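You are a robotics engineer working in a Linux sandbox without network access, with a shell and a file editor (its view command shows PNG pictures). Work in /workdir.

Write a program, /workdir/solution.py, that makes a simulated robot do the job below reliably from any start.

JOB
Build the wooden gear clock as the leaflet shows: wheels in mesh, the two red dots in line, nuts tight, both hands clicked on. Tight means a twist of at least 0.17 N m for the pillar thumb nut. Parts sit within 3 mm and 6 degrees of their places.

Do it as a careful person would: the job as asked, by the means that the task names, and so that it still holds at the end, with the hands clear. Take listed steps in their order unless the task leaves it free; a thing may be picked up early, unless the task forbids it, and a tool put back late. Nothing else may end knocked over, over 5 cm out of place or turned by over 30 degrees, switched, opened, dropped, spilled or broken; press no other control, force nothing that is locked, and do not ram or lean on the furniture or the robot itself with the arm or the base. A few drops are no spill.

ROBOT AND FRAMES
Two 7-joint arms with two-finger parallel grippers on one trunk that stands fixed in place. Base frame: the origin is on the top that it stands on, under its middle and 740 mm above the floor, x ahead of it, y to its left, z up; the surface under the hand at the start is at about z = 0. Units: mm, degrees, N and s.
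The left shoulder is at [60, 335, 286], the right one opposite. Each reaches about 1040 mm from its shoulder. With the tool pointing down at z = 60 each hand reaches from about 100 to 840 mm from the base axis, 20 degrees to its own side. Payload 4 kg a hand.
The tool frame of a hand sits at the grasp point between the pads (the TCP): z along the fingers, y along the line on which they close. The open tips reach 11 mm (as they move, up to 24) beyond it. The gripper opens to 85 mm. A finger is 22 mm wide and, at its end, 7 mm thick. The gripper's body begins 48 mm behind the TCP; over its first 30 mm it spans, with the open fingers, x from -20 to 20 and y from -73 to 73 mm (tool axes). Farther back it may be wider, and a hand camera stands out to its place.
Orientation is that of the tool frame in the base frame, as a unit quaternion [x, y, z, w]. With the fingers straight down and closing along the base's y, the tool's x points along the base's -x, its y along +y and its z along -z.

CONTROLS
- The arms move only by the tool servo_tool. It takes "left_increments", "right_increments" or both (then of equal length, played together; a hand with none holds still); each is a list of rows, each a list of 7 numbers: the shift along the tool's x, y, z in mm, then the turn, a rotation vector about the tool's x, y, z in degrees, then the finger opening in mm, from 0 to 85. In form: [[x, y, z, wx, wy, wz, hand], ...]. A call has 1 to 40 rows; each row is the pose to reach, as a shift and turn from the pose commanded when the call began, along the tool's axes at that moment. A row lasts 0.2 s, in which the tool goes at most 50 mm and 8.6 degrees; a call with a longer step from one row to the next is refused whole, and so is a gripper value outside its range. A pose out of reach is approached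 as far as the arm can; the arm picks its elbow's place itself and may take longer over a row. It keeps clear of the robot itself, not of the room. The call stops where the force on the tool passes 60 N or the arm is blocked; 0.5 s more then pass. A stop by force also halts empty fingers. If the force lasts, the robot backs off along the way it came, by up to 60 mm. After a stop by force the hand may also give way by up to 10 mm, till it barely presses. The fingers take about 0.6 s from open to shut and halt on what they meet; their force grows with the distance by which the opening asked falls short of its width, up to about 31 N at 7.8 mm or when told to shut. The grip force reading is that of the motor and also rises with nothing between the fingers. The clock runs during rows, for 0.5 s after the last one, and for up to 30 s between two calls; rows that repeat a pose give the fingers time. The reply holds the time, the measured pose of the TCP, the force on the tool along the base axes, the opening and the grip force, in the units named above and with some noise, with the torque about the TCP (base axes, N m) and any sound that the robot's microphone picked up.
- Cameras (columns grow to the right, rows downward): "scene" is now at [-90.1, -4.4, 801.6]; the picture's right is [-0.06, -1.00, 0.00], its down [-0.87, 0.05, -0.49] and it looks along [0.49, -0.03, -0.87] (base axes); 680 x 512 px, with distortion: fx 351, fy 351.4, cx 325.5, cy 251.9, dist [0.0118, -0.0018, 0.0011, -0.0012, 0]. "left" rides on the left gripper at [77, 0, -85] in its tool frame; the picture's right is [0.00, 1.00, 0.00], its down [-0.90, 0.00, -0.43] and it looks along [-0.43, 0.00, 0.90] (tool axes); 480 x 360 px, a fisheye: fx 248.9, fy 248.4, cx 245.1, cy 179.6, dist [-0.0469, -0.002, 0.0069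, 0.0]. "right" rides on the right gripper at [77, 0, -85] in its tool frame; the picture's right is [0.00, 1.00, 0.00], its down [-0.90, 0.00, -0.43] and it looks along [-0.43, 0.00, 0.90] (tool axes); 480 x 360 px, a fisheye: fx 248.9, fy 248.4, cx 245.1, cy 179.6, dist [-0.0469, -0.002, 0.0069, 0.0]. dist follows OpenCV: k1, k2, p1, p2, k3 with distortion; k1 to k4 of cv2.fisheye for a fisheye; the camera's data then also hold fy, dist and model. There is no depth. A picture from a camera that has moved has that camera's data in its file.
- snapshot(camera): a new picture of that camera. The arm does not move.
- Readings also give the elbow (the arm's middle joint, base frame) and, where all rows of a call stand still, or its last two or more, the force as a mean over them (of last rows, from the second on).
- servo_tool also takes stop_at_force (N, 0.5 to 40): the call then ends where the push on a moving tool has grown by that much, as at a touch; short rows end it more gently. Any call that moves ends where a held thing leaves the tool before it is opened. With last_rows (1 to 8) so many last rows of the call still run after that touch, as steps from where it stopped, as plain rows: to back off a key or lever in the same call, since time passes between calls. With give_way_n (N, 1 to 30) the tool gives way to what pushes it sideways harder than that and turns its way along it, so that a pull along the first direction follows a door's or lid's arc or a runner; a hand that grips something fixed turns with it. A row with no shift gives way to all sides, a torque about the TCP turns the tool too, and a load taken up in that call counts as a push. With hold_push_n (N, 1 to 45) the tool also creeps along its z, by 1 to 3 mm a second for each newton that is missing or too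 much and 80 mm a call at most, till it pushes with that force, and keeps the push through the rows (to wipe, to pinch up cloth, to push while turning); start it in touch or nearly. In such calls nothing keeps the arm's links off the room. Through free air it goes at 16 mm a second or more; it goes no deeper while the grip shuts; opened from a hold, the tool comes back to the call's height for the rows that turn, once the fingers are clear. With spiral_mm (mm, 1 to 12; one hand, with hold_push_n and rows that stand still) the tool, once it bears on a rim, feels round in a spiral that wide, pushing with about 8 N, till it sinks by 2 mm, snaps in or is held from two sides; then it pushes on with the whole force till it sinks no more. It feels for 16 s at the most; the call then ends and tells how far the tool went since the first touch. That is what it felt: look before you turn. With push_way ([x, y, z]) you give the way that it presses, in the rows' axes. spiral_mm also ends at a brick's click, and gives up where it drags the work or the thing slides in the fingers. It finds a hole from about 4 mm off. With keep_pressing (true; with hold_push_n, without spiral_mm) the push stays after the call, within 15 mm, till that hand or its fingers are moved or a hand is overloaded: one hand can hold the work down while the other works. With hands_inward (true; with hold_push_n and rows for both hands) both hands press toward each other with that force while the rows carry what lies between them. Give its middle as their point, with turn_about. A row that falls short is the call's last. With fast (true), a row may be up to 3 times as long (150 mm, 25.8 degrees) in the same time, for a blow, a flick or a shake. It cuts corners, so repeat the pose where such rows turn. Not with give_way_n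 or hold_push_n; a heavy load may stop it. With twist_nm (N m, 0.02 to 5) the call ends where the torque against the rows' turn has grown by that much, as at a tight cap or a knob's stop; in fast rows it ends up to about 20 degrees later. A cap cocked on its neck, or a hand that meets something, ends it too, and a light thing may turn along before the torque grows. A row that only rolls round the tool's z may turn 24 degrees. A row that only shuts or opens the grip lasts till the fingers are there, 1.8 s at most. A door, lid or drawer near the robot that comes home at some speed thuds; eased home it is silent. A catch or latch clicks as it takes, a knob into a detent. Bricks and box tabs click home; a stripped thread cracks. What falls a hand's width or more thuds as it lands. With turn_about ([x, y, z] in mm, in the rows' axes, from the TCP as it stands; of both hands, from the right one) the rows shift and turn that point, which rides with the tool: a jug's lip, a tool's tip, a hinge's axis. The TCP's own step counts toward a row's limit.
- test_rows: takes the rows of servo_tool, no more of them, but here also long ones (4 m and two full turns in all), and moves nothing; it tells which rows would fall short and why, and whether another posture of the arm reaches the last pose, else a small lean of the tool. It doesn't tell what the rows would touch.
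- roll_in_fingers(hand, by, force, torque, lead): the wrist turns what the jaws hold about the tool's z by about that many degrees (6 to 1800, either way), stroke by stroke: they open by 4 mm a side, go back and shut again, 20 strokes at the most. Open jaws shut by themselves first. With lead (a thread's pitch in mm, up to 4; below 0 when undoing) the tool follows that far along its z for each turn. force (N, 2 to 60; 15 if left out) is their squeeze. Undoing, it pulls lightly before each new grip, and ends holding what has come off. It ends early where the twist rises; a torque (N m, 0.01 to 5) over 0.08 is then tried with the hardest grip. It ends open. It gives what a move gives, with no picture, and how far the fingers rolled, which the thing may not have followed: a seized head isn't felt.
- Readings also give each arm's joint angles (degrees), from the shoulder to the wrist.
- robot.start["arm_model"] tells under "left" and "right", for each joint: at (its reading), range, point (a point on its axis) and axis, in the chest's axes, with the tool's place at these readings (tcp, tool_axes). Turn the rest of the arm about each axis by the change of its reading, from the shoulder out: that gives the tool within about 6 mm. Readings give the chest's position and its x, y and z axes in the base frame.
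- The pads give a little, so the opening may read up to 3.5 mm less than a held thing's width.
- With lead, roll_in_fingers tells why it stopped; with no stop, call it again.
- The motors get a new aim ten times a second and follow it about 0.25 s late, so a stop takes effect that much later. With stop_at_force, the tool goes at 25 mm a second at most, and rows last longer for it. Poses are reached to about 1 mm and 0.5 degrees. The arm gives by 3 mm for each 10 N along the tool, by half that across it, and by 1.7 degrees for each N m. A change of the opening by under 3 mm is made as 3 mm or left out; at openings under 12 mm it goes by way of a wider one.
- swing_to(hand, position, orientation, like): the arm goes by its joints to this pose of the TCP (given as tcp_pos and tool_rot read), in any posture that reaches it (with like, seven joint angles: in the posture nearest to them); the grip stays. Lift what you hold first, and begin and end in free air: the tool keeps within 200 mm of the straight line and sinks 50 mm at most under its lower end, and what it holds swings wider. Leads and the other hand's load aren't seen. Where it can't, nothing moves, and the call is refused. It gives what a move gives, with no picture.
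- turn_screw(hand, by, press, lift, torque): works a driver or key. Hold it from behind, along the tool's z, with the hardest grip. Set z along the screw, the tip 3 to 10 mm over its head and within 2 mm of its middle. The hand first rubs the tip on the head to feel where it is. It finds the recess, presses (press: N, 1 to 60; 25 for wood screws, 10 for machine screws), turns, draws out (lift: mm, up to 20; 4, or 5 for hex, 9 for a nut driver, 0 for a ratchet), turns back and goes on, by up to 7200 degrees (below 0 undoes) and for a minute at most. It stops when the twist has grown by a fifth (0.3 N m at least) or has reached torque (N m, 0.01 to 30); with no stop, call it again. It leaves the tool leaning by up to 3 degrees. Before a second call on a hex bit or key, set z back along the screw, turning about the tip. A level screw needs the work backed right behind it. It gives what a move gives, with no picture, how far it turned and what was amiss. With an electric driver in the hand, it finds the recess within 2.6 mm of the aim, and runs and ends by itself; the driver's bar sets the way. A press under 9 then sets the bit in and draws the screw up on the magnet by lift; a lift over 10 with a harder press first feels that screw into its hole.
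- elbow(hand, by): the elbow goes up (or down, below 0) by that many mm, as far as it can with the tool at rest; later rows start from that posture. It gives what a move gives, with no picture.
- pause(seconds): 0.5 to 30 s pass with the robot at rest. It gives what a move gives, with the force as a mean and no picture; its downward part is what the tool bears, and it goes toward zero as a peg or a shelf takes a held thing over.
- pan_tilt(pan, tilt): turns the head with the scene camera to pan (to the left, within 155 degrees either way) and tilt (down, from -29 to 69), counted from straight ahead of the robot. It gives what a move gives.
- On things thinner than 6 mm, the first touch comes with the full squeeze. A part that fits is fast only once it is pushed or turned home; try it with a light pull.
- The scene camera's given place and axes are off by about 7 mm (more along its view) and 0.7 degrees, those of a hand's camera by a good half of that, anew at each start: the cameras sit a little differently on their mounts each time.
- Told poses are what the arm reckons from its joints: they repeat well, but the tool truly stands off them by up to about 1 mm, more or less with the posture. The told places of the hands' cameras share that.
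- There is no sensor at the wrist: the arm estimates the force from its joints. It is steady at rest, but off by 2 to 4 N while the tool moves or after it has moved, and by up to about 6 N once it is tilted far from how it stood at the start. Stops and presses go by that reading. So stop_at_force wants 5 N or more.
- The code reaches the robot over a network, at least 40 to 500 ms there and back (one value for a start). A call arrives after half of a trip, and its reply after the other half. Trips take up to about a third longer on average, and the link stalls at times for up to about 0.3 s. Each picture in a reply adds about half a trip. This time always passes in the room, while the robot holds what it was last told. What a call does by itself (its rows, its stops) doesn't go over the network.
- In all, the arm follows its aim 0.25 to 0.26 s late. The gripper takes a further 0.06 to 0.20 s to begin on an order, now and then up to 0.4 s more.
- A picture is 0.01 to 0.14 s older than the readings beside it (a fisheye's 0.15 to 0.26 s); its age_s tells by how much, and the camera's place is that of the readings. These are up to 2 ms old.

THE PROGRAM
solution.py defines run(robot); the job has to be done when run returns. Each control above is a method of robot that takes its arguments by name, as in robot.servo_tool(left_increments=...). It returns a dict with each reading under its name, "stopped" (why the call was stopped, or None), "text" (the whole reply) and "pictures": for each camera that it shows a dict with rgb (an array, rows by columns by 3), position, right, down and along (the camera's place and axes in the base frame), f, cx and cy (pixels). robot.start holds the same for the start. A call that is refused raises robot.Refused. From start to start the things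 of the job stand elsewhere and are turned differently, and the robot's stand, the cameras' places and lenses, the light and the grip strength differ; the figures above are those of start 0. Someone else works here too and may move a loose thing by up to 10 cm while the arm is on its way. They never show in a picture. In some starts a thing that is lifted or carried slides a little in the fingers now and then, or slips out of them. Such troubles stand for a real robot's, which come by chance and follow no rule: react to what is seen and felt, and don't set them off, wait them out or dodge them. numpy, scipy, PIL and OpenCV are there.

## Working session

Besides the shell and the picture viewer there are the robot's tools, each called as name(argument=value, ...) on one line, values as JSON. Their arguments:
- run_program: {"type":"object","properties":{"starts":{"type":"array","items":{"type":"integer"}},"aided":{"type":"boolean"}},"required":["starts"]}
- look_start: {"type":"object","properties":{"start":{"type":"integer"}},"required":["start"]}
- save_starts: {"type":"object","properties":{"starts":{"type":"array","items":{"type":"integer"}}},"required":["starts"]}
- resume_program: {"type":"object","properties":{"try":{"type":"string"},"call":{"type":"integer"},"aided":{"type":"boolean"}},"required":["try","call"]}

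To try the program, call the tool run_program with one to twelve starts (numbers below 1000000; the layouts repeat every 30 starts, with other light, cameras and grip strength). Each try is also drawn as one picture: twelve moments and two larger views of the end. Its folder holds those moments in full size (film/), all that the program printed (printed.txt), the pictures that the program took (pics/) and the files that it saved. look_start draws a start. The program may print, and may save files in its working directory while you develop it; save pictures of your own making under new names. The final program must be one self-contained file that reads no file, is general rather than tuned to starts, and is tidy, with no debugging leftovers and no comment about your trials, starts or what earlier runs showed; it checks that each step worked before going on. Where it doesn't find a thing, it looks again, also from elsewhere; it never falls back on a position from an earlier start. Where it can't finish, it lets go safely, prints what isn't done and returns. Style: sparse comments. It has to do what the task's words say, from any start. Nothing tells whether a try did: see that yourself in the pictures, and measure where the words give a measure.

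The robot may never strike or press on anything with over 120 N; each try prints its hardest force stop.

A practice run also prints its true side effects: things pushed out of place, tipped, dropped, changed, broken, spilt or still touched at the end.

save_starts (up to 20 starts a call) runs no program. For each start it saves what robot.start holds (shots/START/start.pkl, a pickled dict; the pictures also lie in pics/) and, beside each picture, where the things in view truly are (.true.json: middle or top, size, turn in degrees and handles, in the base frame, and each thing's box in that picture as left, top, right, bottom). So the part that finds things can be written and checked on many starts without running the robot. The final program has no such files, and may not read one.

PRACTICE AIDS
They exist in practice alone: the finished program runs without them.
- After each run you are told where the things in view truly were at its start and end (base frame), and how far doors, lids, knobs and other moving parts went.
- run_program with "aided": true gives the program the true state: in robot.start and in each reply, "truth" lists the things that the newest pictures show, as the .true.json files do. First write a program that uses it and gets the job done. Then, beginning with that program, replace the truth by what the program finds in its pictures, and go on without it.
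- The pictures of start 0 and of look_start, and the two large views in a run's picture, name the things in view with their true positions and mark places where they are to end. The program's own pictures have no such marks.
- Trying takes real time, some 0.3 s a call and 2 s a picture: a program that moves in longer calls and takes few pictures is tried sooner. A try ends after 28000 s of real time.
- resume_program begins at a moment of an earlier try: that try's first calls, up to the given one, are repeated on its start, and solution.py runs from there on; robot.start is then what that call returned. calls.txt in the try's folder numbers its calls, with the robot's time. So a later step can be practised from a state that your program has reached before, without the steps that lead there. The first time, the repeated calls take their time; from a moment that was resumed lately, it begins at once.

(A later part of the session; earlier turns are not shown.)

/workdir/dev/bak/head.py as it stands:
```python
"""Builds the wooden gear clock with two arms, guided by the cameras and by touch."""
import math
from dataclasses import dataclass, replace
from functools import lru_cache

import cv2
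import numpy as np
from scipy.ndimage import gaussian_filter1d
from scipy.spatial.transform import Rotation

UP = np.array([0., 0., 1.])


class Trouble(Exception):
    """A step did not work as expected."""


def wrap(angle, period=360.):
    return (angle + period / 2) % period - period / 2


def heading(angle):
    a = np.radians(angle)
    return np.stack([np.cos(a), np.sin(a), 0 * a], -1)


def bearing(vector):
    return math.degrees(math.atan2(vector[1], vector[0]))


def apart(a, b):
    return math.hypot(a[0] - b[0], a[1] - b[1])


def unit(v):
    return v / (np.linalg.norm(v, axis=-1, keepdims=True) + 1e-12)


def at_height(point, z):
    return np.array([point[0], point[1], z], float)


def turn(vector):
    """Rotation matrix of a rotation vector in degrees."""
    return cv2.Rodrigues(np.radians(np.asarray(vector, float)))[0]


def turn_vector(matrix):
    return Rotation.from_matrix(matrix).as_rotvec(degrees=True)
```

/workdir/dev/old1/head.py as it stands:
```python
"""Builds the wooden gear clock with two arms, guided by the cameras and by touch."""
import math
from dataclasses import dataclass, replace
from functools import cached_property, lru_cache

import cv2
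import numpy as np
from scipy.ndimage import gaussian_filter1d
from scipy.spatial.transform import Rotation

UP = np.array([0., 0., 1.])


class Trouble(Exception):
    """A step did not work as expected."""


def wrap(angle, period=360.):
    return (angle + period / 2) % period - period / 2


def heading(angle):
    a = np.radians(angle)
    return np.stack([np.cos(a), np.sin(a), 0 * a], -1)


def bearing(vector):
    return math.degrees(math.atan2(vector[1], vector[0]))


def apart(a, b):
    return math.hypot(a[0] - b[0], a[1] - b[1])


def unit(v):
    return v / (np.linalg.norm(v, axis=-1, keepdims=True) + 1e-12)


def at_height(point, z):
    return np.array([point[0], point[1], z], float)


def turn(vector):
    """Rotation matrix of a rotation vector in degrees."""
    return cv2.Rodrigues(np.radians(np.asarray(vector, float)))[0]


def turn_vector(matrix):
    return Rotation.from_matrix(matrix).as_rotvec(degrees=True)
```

```bash
cd /workdir; ls; ls dev; wc -l dev/*.py; cat dev/mk.py
```

```text
dev
layouts.txt
pics
runs
shots
solution.py
start0
v
ba.py
bak
base.py
dbg.py
e1.py
e10.py
e11.py
e12.py
e2.py
e3.py
e4.py
e5.py
e6.py
e7.py
e8.py
e9.py
ed.py
geo.py
grips.py
he0_left.npy
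he0_right.npy
head.py
mk.py
motion.py
ms.pkl
off.py
old1
pp.py
shapes.py
sheet.py
shown.py
t1.py
t10.py
t11.py
t12.py
t13.py
t2.py
t3.py
t4.py
t5.py
t6.py
t7.py
t8.py
t9.py
task.py
task_v1.py
tl.py
vision.py
    42 dev/ba.py
    73 dev/base.py
   122 dev/dbg.py
     7 dev/e1.py
    17 dev/e10.py
    34 dev/e11.py
    33 dev/e12.py
    38 dev/e2.py
    33 dev/e3.py
    38 dev/e4.py
    20 dev/e5.py
    13 dev/e6.py
     9 dev/e7.py
    14 dev/e8.py
     9 dev/e9.py
     4 dev/ed.py
    48 dev/geo.py
   109 dev/grips.py
    57 dev/head.py
    22 dev/mk.py
   215 dev/motion.py
    58 dev/off.py
    24 dev/pp.py
   228 dev/shapes.py
    12 dev/sheet.py
     7 dev/shown.py
    15 dev/t1.py
    20 dev/t10.py
    16 dev/t11.py
    11 dev/t12.py
    16 dev/t13.py
    22 dev/t2.py
    28 dev/t3.py
    15 dev/t4.py
    34 dev/t5.py
    15 dev/t6.py
    34 dev/t7.py
    16 dev/t8.py
    13 dev/t9.py
   616 dev/task.py
   525 dev/task_v1.py
    62 dev/tl.py
   351 dev/vision.py
  3095 total
# usage: mk.py [final] [stop=N] [tries=N] [resume=RUN:STEP]
import sys, glob, re, ast, os
os.chdir('/workdir/dev')
o = dict(a.split('=') if '=' in a else (a, 1) for a in sys.argv[1:])
src = [open(f + '.py').read().strip('\n') for f in ('head', 'shapes', 'vision', 'motion', 'grips', 'task')]
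text = '\n\n\n'.join(src) + '\n'
if 'final' in o:
    text = text.replace("        if not restore(job):  #DBG\n            job.survey()", "        job.survey()")
    text = ''.join(l for l in text.splitlines(True) if '#DBG' not in l)
else:
    state, call = None, 0
    if 'resume' in o:
        run, step = o['resume'].split(':')
        d = sorted(glob.glob(f'../runs/{run}*'))[0]
        for l in open(d + '/states.txt'):
            c, s = l.split(' ', 1); s = ast.literal_eval(s)
            if s['done'] == int(step): state, call = s, int(c)
        print('resume', os.path.basename(d), 'call', call)
    text += f"\n\nSTATE, CALL0, STOP_AT, MAX_TRIES = {state!r}, {call}, {o.get('stop', 99)}, {o.get('tries', 6)}\n" + open('dbg.py').read()
compile(text, 'solution.py', 'exec')
open('../solution.py', 'w').write(text)
print(len(text.splitlines()), 'lines')
```

```bash
cd /workdir/dev; cat head.py shapes.py
```

```text
"""Builds the wooden gear clock with two arms, guided by the cameras and by touch."""
import math
from contextlib import suppress
from dataclasses import dataclass, replace
from functools import cached_property, lru_cache
from itertools import product

import cv2
import numpy as np
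from scipy.ndimage import gaussian_filter1d
from scipy.spatial.transform import Rotation

UP = np.array([0., 0., 1.])


class Trouble(Exception):
    """A step did not work as expected."""


class OutOfReach(Trouble):
    """The arm has no way to the pose that is needed."""


def wrap(angle, period=360.):
    return (angle + period / 2) % period - period / 2


def heading(angle):
    a = np.radians(angle)
    return np.stack([np.cos(a), np.sin(a), 0 * a], -1)


def bearing(vector):
    return math.degrees(math.atan2(vector[1], vector[0]))


def apart(a, b):
    return math.hypot(a[0] - b[0], a[1] - b[1])


def unit(v):
    return v / (np.linalg.norm(v, axis=-1, keepdims=True) + 1e-12)


def at_height(point, z):
    return np.array([point[0], point[1], z], float)


def turn(vector):
    """Rotation matrix of a rotation vector in degrees."""
    return cv2.Rodrigues(np.radians(np.asarray(vector, float)))[0]


def turn_vector(matrix):
    return Rotation.from_matrix(matrix).as_rotvec(degrees=True)




# ---------------------------------------------------------------- the parts

def circle(radius, z, centre=(0., 0.)):
    """Points on an edge, each with the stretch of edge that it stands for."""
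    n = int(np.clip(radius * 4, 16, 160))
    angles = np.arange(n) * 360 / n
    return np.hstack([heading(angles) * radius + [*centre, z], heading(angles + 90) * 2 * np.pi * radius / n])


def segment(a, b):
    a, b = np.array(a, float), np.array(b, float)
    n = max(2, round(np.linalg.norm(b - a) / 1.5))
    return np.hstack([a + np.outer((np.arange(n) + .5) / n, b - a), np.tile((b - a) / n, (n, 1))])


@dataclass(frozen=True)
class Drum:
    radius: float
    low: float
    high: float
    bore: float = 0.
    centre: tuple = (0., 0.)
    smooth: bool = True


@dataclass(eq=False)
class Shape:
    """A part as drums about upright axes, with its foot at z = 0 and any pointer or dot along x."""
    name: str
    drums: list
    rims: list          # (radius, z) of the round edges about its axis
    marks: list = ()    # the edges that show how it is turned
    period: float = 0.  # the turn after which the marks repeat
    skin: list = ()     # (material, radius, z) of bands on its surface
    floors: tuple = ()  # heights at which it may rest
    grip: tuple = ()    # the width between the pads and the lowest that the finger tips may go
    tint: tuple = ()    # for a part that may lie on its side: weights of log red, green and blue that make it stand out
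    dot: tuple = ()     # the middle of its red dot

    def __post_init__(self):
        self.edges = np.vstack([circle(*rim) for rim in self.rims] + list(self.marks))
        self.radius = max(d.radius for d in self.drums)
        self.height = max(d.high for d in self.drums)


@dataclass(eq=False)
class Part:
    shape: Shape
    pos: np.ndarray
    axes: np.ndarray
    score: float = 0.

    @property
    def spin(self):
        return bearing(self.axes[:, 0])

    @property
    def tilt(self):
        return math.degrees(math.acos(np.clip(self.axes[2, 2], -1, 1)))

    @property
    def stands(self):
        return self.tilt < 40

    @property
    def middle(self):
        return self.point([0, 0, self.shape.height / 2])

    @property
    def bottom(self):
        lean = math.sin(math.radians(self.tilt))
        return min(self.point(UP * z)[2] - d.radius * lean for d in self.shape.drums for z in (d.low, d.high))

    def point(self, local):
        return self.pos + np.asarray(local, float) @ self.axes.T

    def moved(self, shift, twist=(0, 0, 0)):
        """Shifted, and turned about its middle."""
        spin = turn(twist)
        return replace(self, pos=self.middle + shift + spin @ (self.pos - self.middle), axes=spin @ self.axes)

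    def within(self, pos, axes):
        """The part as seen from the frame at `pos` with these axes."""
        return replace(self, pos=(self.pos - pos) @ axes, axes=axes.T @ self.axes)

    def carried(self, pos, axes):
        """The reverse of `within`."""
        return replace(self, pos=pos + axes @ self.pos, axes=axes @ self.axes)

    def distance(self, points):
        """How far the points are from the part's drums; below 0 inside."""
        local = (np.atleast_2d(points) - self.pos) @ self.axes
        gaps = []
        for drum in self.shape.drums:
            radial = np.hypot(*(local[:, :2] - drum.centre).T)
            across = np.maximum(radial - drum.radius, drum.bore - radial if drum.bore else -np.inf)
            gaps.append(np.maximum(across, np.maximum(drum.low - local[:, 2], local[:, 2] - drum.high)))
        return np.min(gaps, axis=0)

    def holds(self, point):
        return self.distance(point)[0] < 2

    def hides(self, points, eye):
        points, eye = (points - self.pos) @ self.axes, (eye - self.pos) @ self.axes
        way = eye - points
        way[:, 2] += 1e-9
        hidden = np.zeros(len(points), bool)
        for drum in self.shape.drums:
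            ends = np.sort((np.array([drum.low + .1, drum.high - .1]) - points[:, 2:]) / way[:, 2:], axis=1).clip(0, 1)
            off = points[:, :2] - drum.centre
            closest = np.clip(-(off * way[:, :2]).sum(1) / ((way[:, :2] ** 2).sum(1) + 1e-9), *ends.T)
            radii = np.linalg.norm(off[:, None] + np.c_[ends, closest][..., None] * way[:, None, :2], axis=2)
            hidden |= (ends[:, 1] > ends[:, 0]) & (radii.min(1) < drum.radius - .1) & (radii.max(1) > drum.bore + .1)
        return hidden

    def outline(self, eye):
        """The edges and the flanks of the drums as seen from `eye`."""
        pieces, local = [self.shape.edges], (eye - self.pos) @ self.axes
        for drum in self.shape.drums:
            away = apart(local, drum.centre)
            if drum.smooth and drum.high - drum.low > 4 and away > drum.radius * 1.2:
                for side in (-1, 1):
                    angle = bearing(local[:2] - drum.centre) + side * math.degrees(math.acos(drum.radius / away))
                    flank = heading(angle)[:2] * drum.radius + drum.centre
                    pieces.append(segment([*flank, drum.low], [*flank, drum.high]))
        edges = np.vstack(pieces)
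        return self.point(edges[:, :3]), edges[:, 3:] @ self.axes.T


def upright(shape, pos, spin=0.):
    return Part(shape, np.array(pos, float), turn([0, 0, spin]))


def core(part):
    return replace(part, shape=replace(part.shape, marks=())) if part.shape.marks else part


def spokes(count, inner, outer, width, z, end_width=None):
    """Both sides of evenly spread teeth, spokes or pointers."""
    ends = np.array([[inner, width / 2, z], [outer, (end_width or width) / 2, z]])
    return [segment(*(ends * [1, side, 1]) @ turn([0, 0, k * 360 / count]).T)
            for k in range(count) for side in (-1, 1)]


# Ranges of log(red / green), log(green / blue) and log brightness against the picture's median.
BRASS = (-.15, .3), (.34, 2), (-2, 2)
COPPER = (.25, .7), (.05, .45), (-2, 1)
MAPLE = (-.1, .13), (.07, .32), (-.4, 2)
WALNUT = (.08, .5), (0, .3), (-2, 1)
BLACK = (-.08, .08), (-.1, .13), (-3, -.1)
YELLOW, RED = (.2, .8, -1), (1, -.9, -.1)

PLATE_TOP, RING_TOP = 31., 61.
DOT = heading(0.) * 66
HOLE = heading(135.) * 60
STUDS = [heading(angle) * 92.5 for angle in (-45., 75., -165.)]

PLATE = Shape('back plate',
              [Drum(112, 15, 31, smooth=False), Drum(9, 31, 32.5), Drum(4.65, 32.5, 67)]
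              + [Drum(3, 31, 69, centre=tuple(stud[:2])) for stud in STUDS],
              [(112, 31), (9, 32.5), (4.65, 32.5), (4.65, 67)],
              marks=[circle(5, 31, DOT[:2]), circle(5, 31, HOLE[:2])]
              + [circle(*rim, stud[:2]) for stud in STUDS for rim in ((3, 31), (2.6, 69.3))],
              period=360, skin=[(WALNUT, 72, 31.1), (WALNUT, 109, 31.1)], floors=(0,), dot=(DOT[0], 0, 31.1))
CANNON = Shape('cannon pinion', [Drum(17.5, 0, 8.5, smooth=False), Drum(7.7, 8.5, 45), Drum(7, 45, 52)],
               [(4.4, 52), (7, 52)], marks=spokes(10, 12, 16, 3.8, 8.5), period=36,
               skin=[(COPPER, 10, 8.6), (COPPER, 7.8, 22), (COPPER, 7.8, 38)],
               floors=(0, 12, 18, 31), grip=(15.4, 24), tint=RED)
PIN = Shape('arbor pin', [Drum(4.65, .4, 8), Drum(9, 8, 9.8), Drum(4.65, 9.8, 35.4)],
            [(4.6, 35.4), (9, 9.6), (4.65, 9.8), (4.6, .4)],
            skin=[(BRASS, 4.7, 17), (BRASS, 4.7, 29), (BRASS, 6.5, 9.9)],
            floors=(0, 13, 31), grip=(9.3, 13), tint=YELLOW)
MINUTE_WHEEL = Shape('minute wheel', [Drum(47.5, 0, 8.2, smooth=False), Drum(15, 8.2, 20.2, smooth=False)],
                     [(32.8, 8.3), (4.9, 20.3)], marks=spokes(30, 42.5, 46, 4.4, 8.3) + spokes(5, 19, 31, 9, 8.3),
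                     period=72, skin=[(MAPLE, 37, 8.3), (COPPER, 7.5, 20.3)], floors=(0, 12, 20, 31), grip=(29, 10))
PINION = Shape('minute pinion', MINUTE_WHEEL.drums, [], marks=spokes(8, 9.5, 13, 3.6, 20.3), period=45)
HOUR_WHEEL = Shape('hour wheel', [Drum(50.5, 0, 8.2, smooth=False), Drum(12.35, 8.2, 29), Drum(11.25, 29, 35)],
                   [(35.8, 8.3), (18.3, 8.3), (12.35, 8.6), (12.2, 29), (11.25, 35), (8.15, 35)],
                   marks=spokes(32, 45.5, 49, 4.4, 8.3) + spokes(4, 20, 34, 9, 8.3), period=90,
                   skin=[(MAPLE, 40, 8.3)], floors=(0, 12, 20, 31), grip=(24, 12))
PILLAR = Shape('ring pillar', [Drum(8.6, 0, 24)], [(8.6, 24), (3.4, 24), (8.6, 0), (3.4, 0)],
               skin=[(COPPER, 6, 24), (COPPER, 6, 0), (COPPER, 8.7, 12)],
               floors=(0, 13.5, 31), grip=(17.2, 7), tint=RED)
RING = Shape('chapter ring', [Drum(104.9, 0, 6, bore=79.8, smooth=False)], [(104.9, 6), (79.8, 6)],
             marks=[circle(7, 6, (92.5, 0))] + [circle(3.5, 6, s[:2]) for s in STUDS], period=360,
             skin=[(MAPLE, 84, 6)], floors=(0, 12, 20), grip=(25.1, -4), dot=(92.5, 0, 6.1))
NUT = Shape('thumb nut', [Drum(10.8, 0, 11)], [(10.85, 11), (3, 11), (10.75, 0), (3, 0)],
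            skin=[(BRASS, 7, 11), (BRASS, 7, 0), (BRASS, 10.9, 5.5)],
            floors=(0, 13.5, 31, 61), grip=(21.2, 2), tint=YELLOW)
SHORT_HAND = Shape('short hand', [Drum(15.5, 0, 6)], [(15.5, 6), (11, 6), (15.5, .3)],
                   marks=spokes(1, 16, 58, 10, 6, end_width=2), period=360,
                   skin=[(BLACK, 13.2, 6)], floors=(0, 12, 20, 31, 50, 61), grip=(31, .7))
LONG_HAND = Shape('long hand', [Drum(11.5, 0, 6)], [(11.4, 6), (6.9, 6), (11.5, .3)],
                  marks=spokes(1, 12, 85, 8, 6, end_width=2), period=360,
                  skin=[(BLACK, 9.2, 6)], floors=(0, 12, 20, 31, 50, 61), grip=(22.5, .7))
POINTERS = SHORT_HAND, LONG_HAND
PAD_EDGES = [([11, 49.45, -22], [11, 49.45, 4]), ([11, 44.27, -23], [11, 44.27, 4]),
             ([11, 45, -26.65], [11, 49, -26.65]), ([11, 44, 7.45], [11, 48, 7.45]),
             ([-8, 42.6, 10.43], [6, 42.6, 10.43]), ([-11, 42.83, -15], [-11, 42.83, 6])]
PADS = Shape('open finger pads', [Drum(0, 0, 0)], [],
             [segment(*np.multiply(ends, [1, side, 1])) for ends in PAD_EDGES for side in (1, -1)])


def joined(parts):
    """The plate with the parts that sit on it, given in its frame, as one shape."""
    drums, marks = list(PLATE.drums), list(PLATE.marks)
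    for part in parts:
        x, y, z = part.pos
        drums += [replace(d, low=d.low + z, high=d.high + z, centre=(x, y)) for d in part.shape.drums]
        edges = (part if part.shape is RING else core(part)).shape.edges
        marks.append(np.hstack([part.point(edges[:, :3]), edges[:, 3:] @ part.axes.T]))
    return replace(PLATE, drums=drums, marks=marks)


def around(shape, centre):
    """The shape with only those edges that lie near the upright line through `centre`."""
    near = np.hypot(*(shape.edges[:, :2] - centre[:2]).T) < 12.4
    drums = [replace(d, smooth=d.smooth and d.radius < 12.4 and apart(d.centre, centre) < 1) for d in shape.drums]
    return replace(shape, drums=drums, rims=[], marks=[shape.edges[near]])


def either_way_up(part):
    """The part, and its mirror image where both of its ends are alike."""
    if part.shape in (PILLAR, NUT):
        return [part, part.moved(0, part.axes[:, 0] * 180)]
    return [part]
```

```bash
cd /workdir/dev; cat vision.py motion.py
```

```text
# ---------------------------------------------------------------- seeing

SURE, PLAIN = .4, .52
GRID = 1.5
GROUND = np.stack(np.meshgrid(np.arange(40, 640, GRID), np.arange(-640, 640, GRID), 0), -1)[:, :, 0].astype(np.float32)


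def gripper_boxes(gap):
    """The fingers and what lies behind them, as (low, high) corners in the tool frame."""
    tip, half = tip_reach(gap), gap / 2
    finger = [([-11, half, tip - 38], [11, half + 7.2, tip]),
              ([-8, half + 2, tip - 38], [8, half + 11, tip - 7]),
              ([-14, half + 2, tip - 58], [14, half + 16, tip - 35]),
              ([-14, half + 2, tip - 58], [14, half + 31, tip - 42]),
              ([-20, 0, -110], [20, max(52, half + 31), min(-48, tip - 55)])]
    boxes = np.array(finger, float)
    return np.vstack([boxes, np.sort(boxes * [1, -1, 1], axis=1), [[[-38, -43, -160], [38, 43, -72]]]])


def sample(image, uv):
    shape = uv.shape[:-1]
    uv = uv.astype(np.float32).reshape(-1, shape[-1], 2)
    values = cv2.remap(image, uv, None, cv2.INTER_LINEAR, borderMode=cv2.BORDER_REPLICATE)
    return values.reshape(*shape, *image.shape[2:])


def grain(rgb, blur):
    """Per pixel, how clearly an edge runs there, as the cosine and sine of twice its normal's angle."""
    tone = np.log(cv2.GaussianBlur(rgb, (0, 0), blur) + 25)
    tone += 1.5 * (tone - tone.mean(2, keepdims=True))
    dv, du = np.gradient(tone, axis=(0, 1))
    uu, vv, uv = (du * du).sum(2), (dv * dv).sum(2), (du * dv).sum(2)
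    scale = .7 * (uu + vv) + .6 * cv2.GaussianBlur(uu + vv, (0, 0), 1.5 * blur + 1) + (.045 / (blur + .7)) ** 2
    return np.dstack([(uu - vv) / scale, 2 * uv / scale]).astype(np.float32)


class Picture:
    """A picture from a hand's fisheye camera."""

    def __init__(self, data, hand):
        self.rgb = np.asarray(data['rgb'], np.float32)
        self.focal = np.array([data['f'], data['fy']], float)
        self.centre = np.array([data['cx'], data['cy']], float)
        self.bend = [*data['dist'][::-1], 1]
        axes = Rotation.from_matrix(np.array([data['right'], data['down'], data['along']]).T).as_matrix()
        self.told = np.array(data['position'], float), axes
        self.hand = hand
        self.tool = hand.pos, hand.axes, hand.gap
        self.fields = {}
        tag_picture(self)  #DBG

    @cached_property
    def grey(self):
        """The log colour of a mid grey, with the cast taken from the grey finger pads."""
        gap = self.tool[2]
        pads = self.pads().point([[11, side * (gap / 2 + 4.4), tip_reach(gap) - back]
                                  for side in (1, -1) for back in range(12, 33, 4)])
        cast = np.median(np.log(sample(self.rgb, self.project(pads)) + 10), axis=0)
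        return cast - cast.mean() + np.median(np.log(self.rgb[20:200:4, 60:420:4] + 10).mean(2))

    def camera(self, mount=None):
        """The camera's place and axes, corrected by how it really sits on the hand."""
        mount = self.hand.mount if mount is None else mount
        place, axes = self.told
        return place + axes @ mount[:3], axes @ turn(mount[3:])

    @property
    def eye(self):
        return self.camera()[0]

    def project(self, points, mount=None):
        place, axes = self.camera(mount)
        local = (points - place) @ axes
        flat = local[..., :2]
        radius = np.sqrt((flat ** 2).sum(-1)) + 1e-9
        angle = np.arctan2(radius, local[..., 2])
        return flat * (angle * np.polyval(self.bend, angle ** 2) / radius)[..., None] * self.focal + self.centre

    def shows(self, points, others=()):
        (pos, axes, gap), eye = self.tool, self.eye
        local = ((points - pos) @ axes)[:, None, None]
        boxes = gripper_boxes(gap) + [[-1, -.3, -1], [1, .3, 1]]
        ends = (boxes - local) / ((eye - pos) @ axes - local + 1e-9)
        seen = self.covers(self.project(points))
        seen &= ~(np.maximum(ends.min(2).max(2), 0) < np.minimum(ends.max(2).min(2), 1)).any(1)
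        for other in others:
            seen &= ~other.hides(points, eye)
        return seen

    @cached_property
    def matt(self):
        """The picture with its brightness evened out, so that highlights on brass make no edges."""
        rgb = self.rgb + 15
        return rgb * (110 / rgb.mean(2, keepdims=True)) ** .75 - 15

    def colours(self, shape):
        return self.matt if shape.tint == YELLOW else self.rgb

    def grain(self, shape, blur):
        blur = min((.8, 1.4, 2.4, 4.), key=lambda b: abs(math.log(b / blur)))
        key = blur, shape.tint == YELLOW
        if key not in self.fields:
            self.fields[key] = grain(self.colours(shape), blur)
        return self.fields[key]

    def plan(self, z):
        """The work area at height z as seen from straight above, and where the picture covers it."""
        uv = self.project(GROUND + np.float32(z * UP))
        return sample(self.rgb, uv), self.covers(uv)

    def covers(self, uv):
        inside = ((uv > 5) & (uv < np.array(self.rgb.shape[1::-1]) - 6)).all(-1)
        return inside & (np.linalg.norm(uv - self.centre, axis=-1) < 240)

    def trace(self, part, others=()):
        """The part's visible edge points, with their normals and lengths in the picture."""
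        points, along = part.outline(self.eye)
        seen = self.shows(points, [part, *others]) | (part.shape is PADS)
        points, along = points[seen], along[seen]
        step = self.project(points + along / 2) - self.project(points - along / 2)
        return points, unit(step)[:, ::-1] * [1, -1], np.linalg.norm(step, axis=1)

    def pads(self):
        return Part(PADS, *self.tool[:2])

    def pixels_per_mm(self, point):
        return self.focal[0] / np.linalg.norm(point - self.eye)

    def nearest_edges(self, shape, points, normals, reach):
        """Where the picture has an edge beside each point, and how much to trust it."""
        offsets = np.arange(-reach - 2, reach + 2.01, .5)
        line = self.project(points)[:, None] + offsets[:, None] * normals[:, None]
        beside = normals[:, None, ::-1] * [.8, -.8]
        profile = sum(sample(self.colours(shape), line + side * beside) for side in (-1, 0, 1)) / 3
        slope = 2 * np.linalg.norm(gaussian_filter1d(profile, 1.3, axis=1, order=1), axis=2)[:, 3:-3]
        offsets, before, here, after = offsets[4:-4], slope[:, :-2], slope[:, 1:-1], slope[:, 2:]
        merit = np.where((here >= before) & (here > after), np.sqrt(here) * np.exp(-(offsets / reach) ** 2), 0)
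        best = np.arange(len(points)), merit.argmax(1)
        offset = offsets[best[1]] + .25 * (before - after)[best] / np.minimum((before + after - 2 * here)[best], -1e-6)
        trust = np.where(merit[best] > 0, here[best] ** 2 / (here[best] ** 2 + 25), 0)
        return self.project(points) + np.clip(offset, -reach, reach)[:, None] * normals, trust


def match(part, pictures, shifts=np.zeros((1, 3)), blur=.5, others=()):
    """How well the part's edges fit the pictures at each of the shifts; near 0 for no likeness."""
    total, length = np.zeros(len(shifts)), 0.
    for picture in pictures:
        points, normals, lengths = picture.trace(part, others)
        if len(points) < 8:
            continue
        field = picture.grain(part.shape, blur * picture.pixels_per_mm(part.middle))
        doubled = np.c_[normals[:, 0] ** 2 - normals[:, 1] ** 2, 2 * normals[:, 0] * normals[:, 1]]
        total += (sample(field, picture.project(points + shifts[:, None])) * doubled).sum(2) @ lengths
        length += lengths.sum()
    return total / (length + 25)


def lattice(reach, step, ways=np.eye(3)[:2]):
    ticks = np.arange(-(reach // step), reach // step + 1) * step
    return np.stack(np.meshgrid(*[ticks] * len(ways)), -1).reshape(-1, len(ways)) @ ways


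def slide(part, pictures, reach, step, others=(), ways=np.eye(3)[:2]):
    """The part shifted to where it fits best."""
    shifts = lattice(reach, step, ways)
    scores = match(part, pictures, shifts, step * .6, others)
    return replace(part.moved(shifts[scores.argmax()]), score=scores.max())


def refine(part, pictures, slack, others=(), frame=np.eye(3), reaches=(3, 2, 1.5), mount_slack=0.):
    """Fits the part to the edges. `slack` is how far it may be off: three shifts and three turns in `frame`.

    With `mount_slack`, the camera's seat on the hand is fitted as well.
    """
    hand = pictures[0].hand
    slack = np.r_[slack, np.zeros(6) + mount_slack]
    free, state = np.flatnonzero(slack), np.zeros(12)
    mount = hand.mount

    def placed(x):
        return part.moved(frame @ x[:3], frame @ x[3:6])

    def misses(x):
        now = placed(x)
        return np.concatenate([((picture.project((pads or now).point(local), mount + x[6:]) - found) * normals).sum(1)
                               for picture, pads, local, normals, found, _ in pairs])

    for reach in reaches:
        pairs = []
        for picture in pictures:
            for pads in [None, picture.pads()] if slack[6:].any() else [None]:
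                now = pads or placed(state)
                points, normals, lengths = picture.trace(now, others)
                if len(points) >= 8:
                    found, trust = picture.nearest_edges(now.shape, points, normals, 1.5 if pads else reach)
                    pairs.append((picture, pads, (points - now.pos) @ now.axes, normals, found, trust * lengths.clip(0, 3)))
        if not pairs:
            return replace(part, score=0.)
        trust, miss = np.concatenate([pair[-1] for pair in pairs]), misses(state)
        slopes = np.array([misses(state + .01 * np.eye(12)[i]) - miss for i in free]).T * 100
        step = np.zeros(len(free))
        for spread in reach * np.array([.6, .4, .3, .25, .25]):
            weighted = slopes.T * trust / (1 + ((miss + slopes @ step) / spread) ** 2)
            step = -np.linalg.solve(weighted @ slopes + np.diag(slack[free] ** -2.),
                                    weighted @ miss + state[free] / slack[free] ** 2)
        state[free] += step
        hand.mount = mount + state[6:]
    part = placed(state)
    return replace(part, score=match(part, pictures, others=others)[0])


MOUNT_SLACK = (4, 4, 4, .6, .6, .6)


def seat_camera(picture):
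    """Finds how the camera sits on the hand from where it sees the open fingers."""
    hand, axes = picture.hand, picture.told[1]
    pads = picture.pads()
    for reach, step in ((16, 2), (2, .5)):
        pads = slide(pads, [picture], reach, step, ways=axes.T)
    hand.mount = hand.mount - np.r_[(pads.pos - picture.pads().pos) @ axes, 0, 0, 0]
    return refine(picture.pads(), [picture], np.zeros(6), reaches=(2.5, 2, 1.5, 1.5), mount_slack=MOUNT_SLACK).score


def peaks(field, least, count):
    top = (field >= cv2.dilate(field, np.ones((9, 9)))) & (field > least)
    return GROUND[top][np.argsort(-field[top])[:count]].astype(float)


def round_faces(shape, pictures, floor):
    """Places where the first of the shape's rims, and those level with it, may be."""
    z = shape.rims[0][1]
    reach = round(shape.rims[0][0] / GRID) + 3
    u, v = np.meshgrid(*[np.arange(-reach, reach + 1) * GRID] * 2)
    band = sum(np.exp(-((np.hypot(u, v) - r) / 1.2) ** 2) for r, level in shape.rims if level == z)
    twice = 2 * np.arctan2(v, u)
    total = weight = 0
    for picture in pictures:
        rgb, covered = picture.plan(floor + z)
        field = grain(rgb, .7) * covered[..., None]
        total = total + sum(cv2.filter2D(field[..., i], -1, band * wave(twice) / band.sum())
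                            for i, wave in enumerate((np.cos, np.sin)))
        weight = weight + covered
    return [upright(shape, at_height(p, floor)) for p in peaks(np.float32(total / np.sqrt(weight + .5)), .2, 6)]


def tinted_spots(shape, picture):
    rgb, covered = picture.plan(20)
    tone = cv2.GaussianBlur(np.log(rgb + 25) @ np.float32(shape.tint), (0, 0), 1.5)
    standout = cv2.morphologyEx(tone, cv2.MORPH_TOPHAT, np.ones((21, 21)))
    return peaks(cv2.GaussianBlur(standout, (0, 0), 3) * covered, .12, 5) + 20 * UP


def material_share(part, picture, others=()):
    """How much of the part's visible surface has the colour that it should."""
    shares = []
    for material, radius, z in part.shape.skin:
        points = part.point(circle(radius, z)[:, :3])
        points = points[picture.shows(points, [part, *others])]
        if len(points) > 3:
            red, green, blue = (np.log(sample(picture.rgb, picture.project(points)) + 10) - picture.grey).T
            traits = np.array([red - green, green - blue, (red + green + blue) / 3]).T
            low, high = np.array(material).T
            shares.append(np.exp(-(((traits - traits.clip(low, high)) / [.05, .06, .2]) ** 2).sum(1)).mean())
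    return (2 * np.mean(shares) + min(shares)) / 3 if shares else 0.


def rated(part, pictures, others=()):
    share = max(material_share(part, picture, others) for picture in pictures) if part.shape.skin else 1.
    return replace(part, score=match(part, pictures, others=others)[0] * (.35 + .65 * min(1., share / .7)))


def nearest_views(pictures, point, count=3):
    showing = [picture for picture in pictures if picture.shows(point[None])[0]] or pictures
    return sorted(showing, key=lambda picture: np.linalg.norm(picture.eye - point))[:count]


def spun(part, pictures, others=()):
    """The part spun about its axis to where its marks fit, and its dot looks red."""
    def merit(turned):
        reds = [0.]
        for picture in pictures if part.shape.dot else ():
            dot = turned.point([part.shape.dot])
            if picture.shows(dot, [turned, *others])[0]:
                reds.append((np.log(sample(picture.rgb, picture.project(dot))[0] + 10) - picture.grey) @ RED)
        return match(turned, pictures[:2], blur=.8, others=others)[0] + .25 * max(reds)

    return max((part.moved(0, part.axes[:, 2] * angle) for angle in np.arange(0, part.shape.period, 2.)), key=merit)


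def settle(part, pictures, others=(), slack=(3, 3, 4, 2, 2, 2), reach=4):
    """The part fitted to the pictures from a guess that is a few millimetres off and turned anyhow."""
    slack = np.array(slack, float)
    fitted = refine(slide(core(part), pictures, reach, 1, others), pictures, slack, others)
    if part.shape.marks:
        fitted = refine(spun(replace(fitted, shape=part.shape), pictures, others), pictures, slack, others)
    return rated(fitted, pictures, others)


def level_or_leaning(guess, pictures, others=()):
    """The part standing near the guess: level, unless a lean fits clearly better."""
    level = upright(guess.shape, guess.middle - UP * guess.shape.height / 2, guess.spin)
    level = replace(slide(core(level), pictures, 10.5, 1.5, others, np.eye(3)), shape=guess.shape)
    level = settle(level, pictures, others, (3, 3, 4, 0, 0, 2), reach=2)
    leaning = rated(refine(level, pictures, (3, 3, 4, 10, 10, 2), others, reaches=(4, 3, 2, 1.5)), pictures, others)
    return leaning if leaning.tilt > 3 and leaning.score > level.score + .04 else level


def distinct(parts):
    """The best of each group of parts that claim the same place, best first."""
    kept = []
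    for part in sorted(parts, key=lambda p: -p.score):
        if all(apart(part.middle, other.middle) > 14 for other in kept):
            kept.append(part)
    return kept


def standing(shape, pictures, others=()):
    plain = replace(shape, marks=())
    guesses = [guess for floor in shape.floors for guess in round_faces(plain, pictures, floor)]
    guesses = distinct(settle(guess, nearest_views(pictures, guess.middle), others) for guess in guesses)
    return [settle(replace(guess, shape=shape), nearest_views(pictures, guess.middle), others) for guess in guesses[:5]]


def lying(shape, pictures, spot, eye, others=()):
    """The best fit of the shape on its side, somewhere on the ray from `eye` through `spot`."""
    radius, guesses = (shape.radius + shape.drums[-1].radius) / 2, []
    plain, even = replace(shape, marks=()), len(shape.drums) == 1
    for floor in shape.floors:
        middle = eye + (spot - eye) * (eye[2] - floor - radius) / (eye[2] - spot[2])
        views = nearest_views(pictures, middle)
        for angle in range(0, 180 if even else 360, 20):
            axes = turn([0, 0, angle]) @ turn([0, 90 if even else 102, 0])
            guesses.append((slide(Part(plain, middle - axes[:, 2] * shape.height / 2, axes), views, 9, 1.5, others), views))
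    guesses.sort(key=lambda guess: -guess[0].score)
    slack = np.array([4, 4, 6, 25, 25, 25.])
    fits = [rated(refine(guess, views, slack, others, reaches=(5, 4, 3, 2, 1.5)), views, others) for guess, views in guesses[:6]]
    return replace(max(fits, key=lambda fit: fit.score), shape=shape)


def fallen(shape, pictures, others=()):
    """Fits of the shape on its side, wherever its colour stands out and no known part explains that."""
    found, explained = [], [other.middle for other in others]
    for picture in pictures if shape.tint else ():
        for spot in tinted_spots(shape, picture):
            if all(np.linalg.norm(np.cross(unit(spot - picture.eye), p - picture.eye)) > 14 for p in explained):
                found.append(lying(shape, pictures, spot, picture.eye, others))
                explained += [found[-1].middle] if found[-1].score > SURE else []
    return distinct(found)
# ---------------------------------------------------------------- arms

CAMERA_PLACE = np.array([77., 0., -85.])
UPPER_ARM, FOREARM, WRIST_BACK = 421., 314., 310.
REACH = (258., 705.)
SAFE_HEIGHT = 122.
FORWARD_LIMIT = 500.


def tool_axes(yaw, pitch=0.):
    """Fingers down with the camera behind the heading `yaw`; pitch swings the tips toward that heading."""
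    return turn([0, 0, yaw]) @ turn([0, 180 - pitch, 0])


def tip_reach(gap):
    """How far the finger tips stand beyond the TCP at this opening."""
    return math.sqrt(57.15 ** 2 - (gap / 2 - 6) ** 2) - 33.15


class Hand:
    def __init__(self, robot, side):
        self.robot, self.side = robot, side
        self.sign = 1 if side == 'left' else -1
        start = robot.start
        self.shoulder = np.array(start['chest position']) + start['arm_model'][side]['point'][1]
        self.mount = np.zeros(6)
        self.parked = False
        self.held, self.held_gap = None, 0.
        self.sounds = []
        self.read(start)
        self.aim = self.pos, self.axes
        self.opening = min(85., self.gap)

    def read(self, reply):
        self.pos = np.array(reply[self.side + '_tcp_pos'], float)
        self.axes = Rotation.from_quat(reply[self.side + '_tool_rot']).as_matrix()
        self.force = np.array(reply[self.side + '_ft_force'], float)
        self.gap = reply[self.side + '_finger_gap']
        self.joints = reply[self.side + '_joint angles']
        self.stopped = reply['stopped']
        self.sounds += [line for line in reply['text'].splitlines() if line.startswith('heard')]

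    @property
    def load(self):
        return self.held.carried(self.pos, self.axes)

    @property
    def clicked(self):
        return any('snap' in sound or 'click' in sound for sound in self.sounds)

    def wrist(self, pos, yaw, pitch):
        return pos - WRIST_BACK * tool_axes(yaw, pitch)[:, 2] - self.shoulder

    @property
    def pitch(self):
        axes = self.aim[1]
        return math.degrees(math.atan2(axes[:, 2] @ np.cross(axes[:, 1], UP), -axes[2, 2]))

    @property
    def yaw(self):
        """The tool's heading, counted on through the range of the last joint."""
        pos, axes = self.aim
        rolled = self.joints[6] + self.joints[4] * math.cos(math.radians(self.joints[5]))
        rough = bearing(pos - WRIST_BACK * axes[:, 2] - self.shoulder) + self.sign * (180 - rolled)
        return rough + wrap(bearing(axes[:, 1]) - 90 - rough)

    def reaches(self, pos, yaw, pitch):
        wrist, axes = self.wrist(pos, yaw, pitch), tool_axes(yaw, pitch)
        span, way = np.linalg.norm(wrist), bearing(wrist)
        if not (REACH[0] < span < REACH[1] and 20 < self.sign * (yaw - way) < 340 and math.hypot(*wrist[:2]) > 200):
            return False
        droop = math.acos((FOREARM ** 2 + span ** 2 - UPPER_ARM ** 2) / (2 * FOREARM * span)) - math.asin(wrist[2] / span)
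        if (heading(way) * math.cos(droop) - UP * math.sin(droop)) @ axes[:, 2] < math.cos(math.radians(110)):
            return False
        return apart(pos + axes @ CAMERA_PLACE, self.shoulder) > 92 and apart(pos, self.shoulder) > 70

    def rows(self, poses):
        start, axes = self.aim
        return [[*map(float, axes.T @ (p - start)), *map(float, turn_vector(axes.T @ r)), float(self.opening)]
                for p, r in poses]

    def play(self, poses, gap=None, **options):
        """Runs through (position, axes) poses and keeps track of where the arm is now aimed."""
        self.opening = self.opening if gap is None else gap
        start = self.aim[0]
        self.read(self.robot.servo_tool(**{self.side + '_increments': self.rows(poses)}, **options))
        pos, axes = poses[-1]
        if self.stopped:
            way = unit(pos - start)
            pos = start + way * (way @ (self.pos - start))
        shift, twist = self.pos - pos, turn_vector(self.axes @ axes.T)
        lost = np.linalg.norm(shift) > 1.8 or np.linalg.norm(twist) > 1.1 or 'hold_push_n' in options
        share = 1. if lost else .2
        self.aim = pos + share * shift, turn(share * twist) @ axes
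        if self.held and (self.gap < self.held_gap - 4 or 'left the tool' in (self.stopped or '')):
            self.held = None
            raise Trouble('it slipped out of the fingers')

    def line(self, pos, axes=None, step=30., **options):
        """A short straight move, `step` mm a row."""
        start, first = self.aim
        twist = np.zeros(3) if axes is None else turn_vector(axes @ first.T)
        n = min(40, max(1, math.ceil(np.linalg.norm(pos - start) / step), math.ceil(np.linalg.norm(twist) / 8)))
        self.play([(start + t * (pos - start), turn(t * twist) @ first) for t in np.arange(1, n + 1) / n], **options)

    def shift(self, by, **options):
        self.line(self.aim[0] + by, **options)

    def stir(self, pose, radius, pivot, twist):
        """Presses down lightly while circling round the pose and rocking about the upright line through `pivot`."""
        centre, poses = at_height(pose.pos, self.aim[0][2]), []
        for k in range(1, 19):
            spin = turn(UP * twist * math.sin(math.radians(40 * k)))
            poses.append((pivot + spin @ (centre - pivot) + heading(30. * k) * radius * (k < 17), spin @ pose.axes))
        self.play(poses, hold_push_n=7, push_way=(-UP @ self.aim[1]).tolist())

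    def set_gap(self, gap):
        self.held = None
        self.play([self.aim], gap=gap)

    def take_over(self, reply):
        self.read(reply)
        self.aim = self.pos, self.axes

    def look(self):
        self.read(self.robot.pause(seconds=.5))
        return Picture(self.robot.snapshot(camera=self.side)['pictures'][self.side], self)

    def route(self, pos, yaw, pitch, via):
        """Poses up to the height `via`, across with the wrist kept off the shoulder, and down."""
        start, yaw0, pitch0 = self.aim[0], self.yaw, self.pitch
        first, last = at_height(start, max(start[2], via)), at_height(pos, max(pos[2], via))
        wrist0, wrist1 = self.wrist(first, yaw0, pitch0), self.wrist(last, yaw, pitch)
        nearest = min(REACH[0] + 10, np.linalg.norm(wrist0), np.linalg.norm(wrist1))
        narrowest = min(220, math.hypot(*wrist0[:2]), math.hypot(*wrist1[:2]))
        roll0, roll1 = yaw0 - bearing(wrist0), yaw - bearing(wrist1)
        shares = np.linspace(0, 1, 81)[1:]
        dense = [(start + t * (first - start), yaw0, pitch0) for t in shares[3::4]]
        for t in shares:
            wrist, lean = wrist0 + t * (wrist1 - wrist0), pitch0 + t * (pitch - pitch0)
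            wrist[2] = first[2] + t * (last[2] - first[2]) + WRIST_BACK * math.cos(math.radians(lean)) - self.shoulder[2]
            least = max(narrowest, math.sqrt(max(0., nearest ** 2 - wrist[2] ** 2)))
            wrist[:2] *= max(1., least / math.hypot(*wrist[:2]))
            way = bearing(wrist) + roll0 + t * (roll1 - roll0)
            dense.append((self.shoulder + wrist + WRIST_BACK * tool_axes(way, lean)[:, 2], way, lean))
        dense += [(last + t * (pos - last), yaw, pitch) for t in shares[3::4]]
        poses, kept = [], (start, yaw0, pitch0)
        for i, (here, ahead) in enumerate(zip(dense, dense[1:])):
            far = np.linalg.norm(ahead[0] - kept[0]) > 42 or math.hypot(ahead[1] - kept[1], ahead[2] - kept[2]) > 7.9
            corner = i in (19, 99) and np.linalg.norm(here[0] - kept[0]) > 5
            if far or corner:
                kept = here
                poses.append((here[0], tool_axes(here[1], here[2])))
        return poses + [(pos, tool_axes(yaw, pitch))]

    def can_travel(self, pos, yaw, pitch, via):
        poses = self.route(pos, yaw, pitch, via)
        poses = poses[::-math.ceil(len(poses) / 40)][::-1]
        try:
            return 'fall short' not in self.robot.test_rows(**{self.side + '_increments': self.rows(poses)})['text']
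        except self.robot.Refused:
            return False

    def travel(self, pos, yaw, pitch, via, gap=None):
        """A move through free air."""
        self.parked = False
        for attempt in range(4):
            poses = self.route(pos, yaw, pitch, via)
            calls = math.ceil(len(poses) / 20) if abs(yaw - self.yaw) > 165 else math.ceil(len(poses) / 40)
            for part in np.array_split(np.arange(len(poses)), calls):
                self.play([poses[i] for i in part], gap=gap)
                if self.stopped or np.linalg.norm(self.pos - poses[part[-1]][0]) > 8:
                    break
            if np.linalg.norm(self.pos - pos) < 3 and np.linalg.norm(turn_vector(self.axes.T @ poses[-1][1])) < 1.5:
                return
            if self.stopped and 'force' in self.stopped:
                break
        raise OutOfReach(f'the {self.side} arm did not get to {pos.round()}')

    def turned_for(self, pos, yaw):
        """The same heading, counted so that it lies in the range of the last joint."""
        middle = bearing(pos - self.shoulder) + self.sign * 180
        return middle + wrap(yaw - middle)

    def park(self):
        """Out of the way, high up on its own side and with the elbow up."""
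        if self.parked:
            return
        pos, yaw = np.array([330., self.sign * 470, 360]), self.sign * 90
        if abs(self.joints[0]) < 90 and abs(self.joints[2]) < 50 and self.can_travel(pos, yaw, 0, 200):
            self.travel(pos, yaw, 0, 200, gap=85)
        else:
            self.shift(UP * max(1., pos[2] - self.pos[2]), gap=85)
            self.take_over(self.robot.swing_to(hand=self.side, position=pos.tolist(),
                                               orientation=Rotation.from_matrix(tool_axes(yaw)).as_quat().tolist(),
                                               like=[self.sign * 25, 5, 0, 95, 0, 80, 115]))
        self.parked = True

    def view(self, point, distance, slant=15., yaw=None, lean=0.):
        """A picture of `point` from about this distance, `slant` degrees off the tool's axis."""
        ray, options = np.array([-math.sin(math.radians(slant)), 0, math.cos(math.radians(slant))]), []
        wanted = self.yaw if yaw is None else yaw
        for pitch in (0, -10, 10, -20, 20, -30, 30, -40):
            for way in wanted + np.arange(-180, 180, 15):
                axes = tool_axes(way, pitch)
                back = max(distance, (SAFE_HEIGHT + 30 * bool(self.held) - point[2] + (axes @ CAMERA_PLACE)[2]) / -(axes @ ray)[2])
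                pos = point - axes @ (CAMERA_PLACE + back * ray)
                way = self.turned_for(pos, way)
                if back < 450 and self.reaches(pos, way, pitch) and pos[0] < FORWARD_LIMIT:
                    options.append((abs(way - wanted) + 5 * abs(pitch - lean), pos, way, pitch))
        for _, pos, way, pitch in sorted(options, key=lambda option: option[0])[:25]:
            if self.can_travel(pos, way, pitch, SAFE_HEIGHT):
                self.travel(pos, way, pitch, SAFE_HEIGHT + 30 * bool(self.held), gap=None if self.held else 85)
                return self.look()
        raise OutOfReach(f'the {self.side} arm cannot look at {point.round()}')
```

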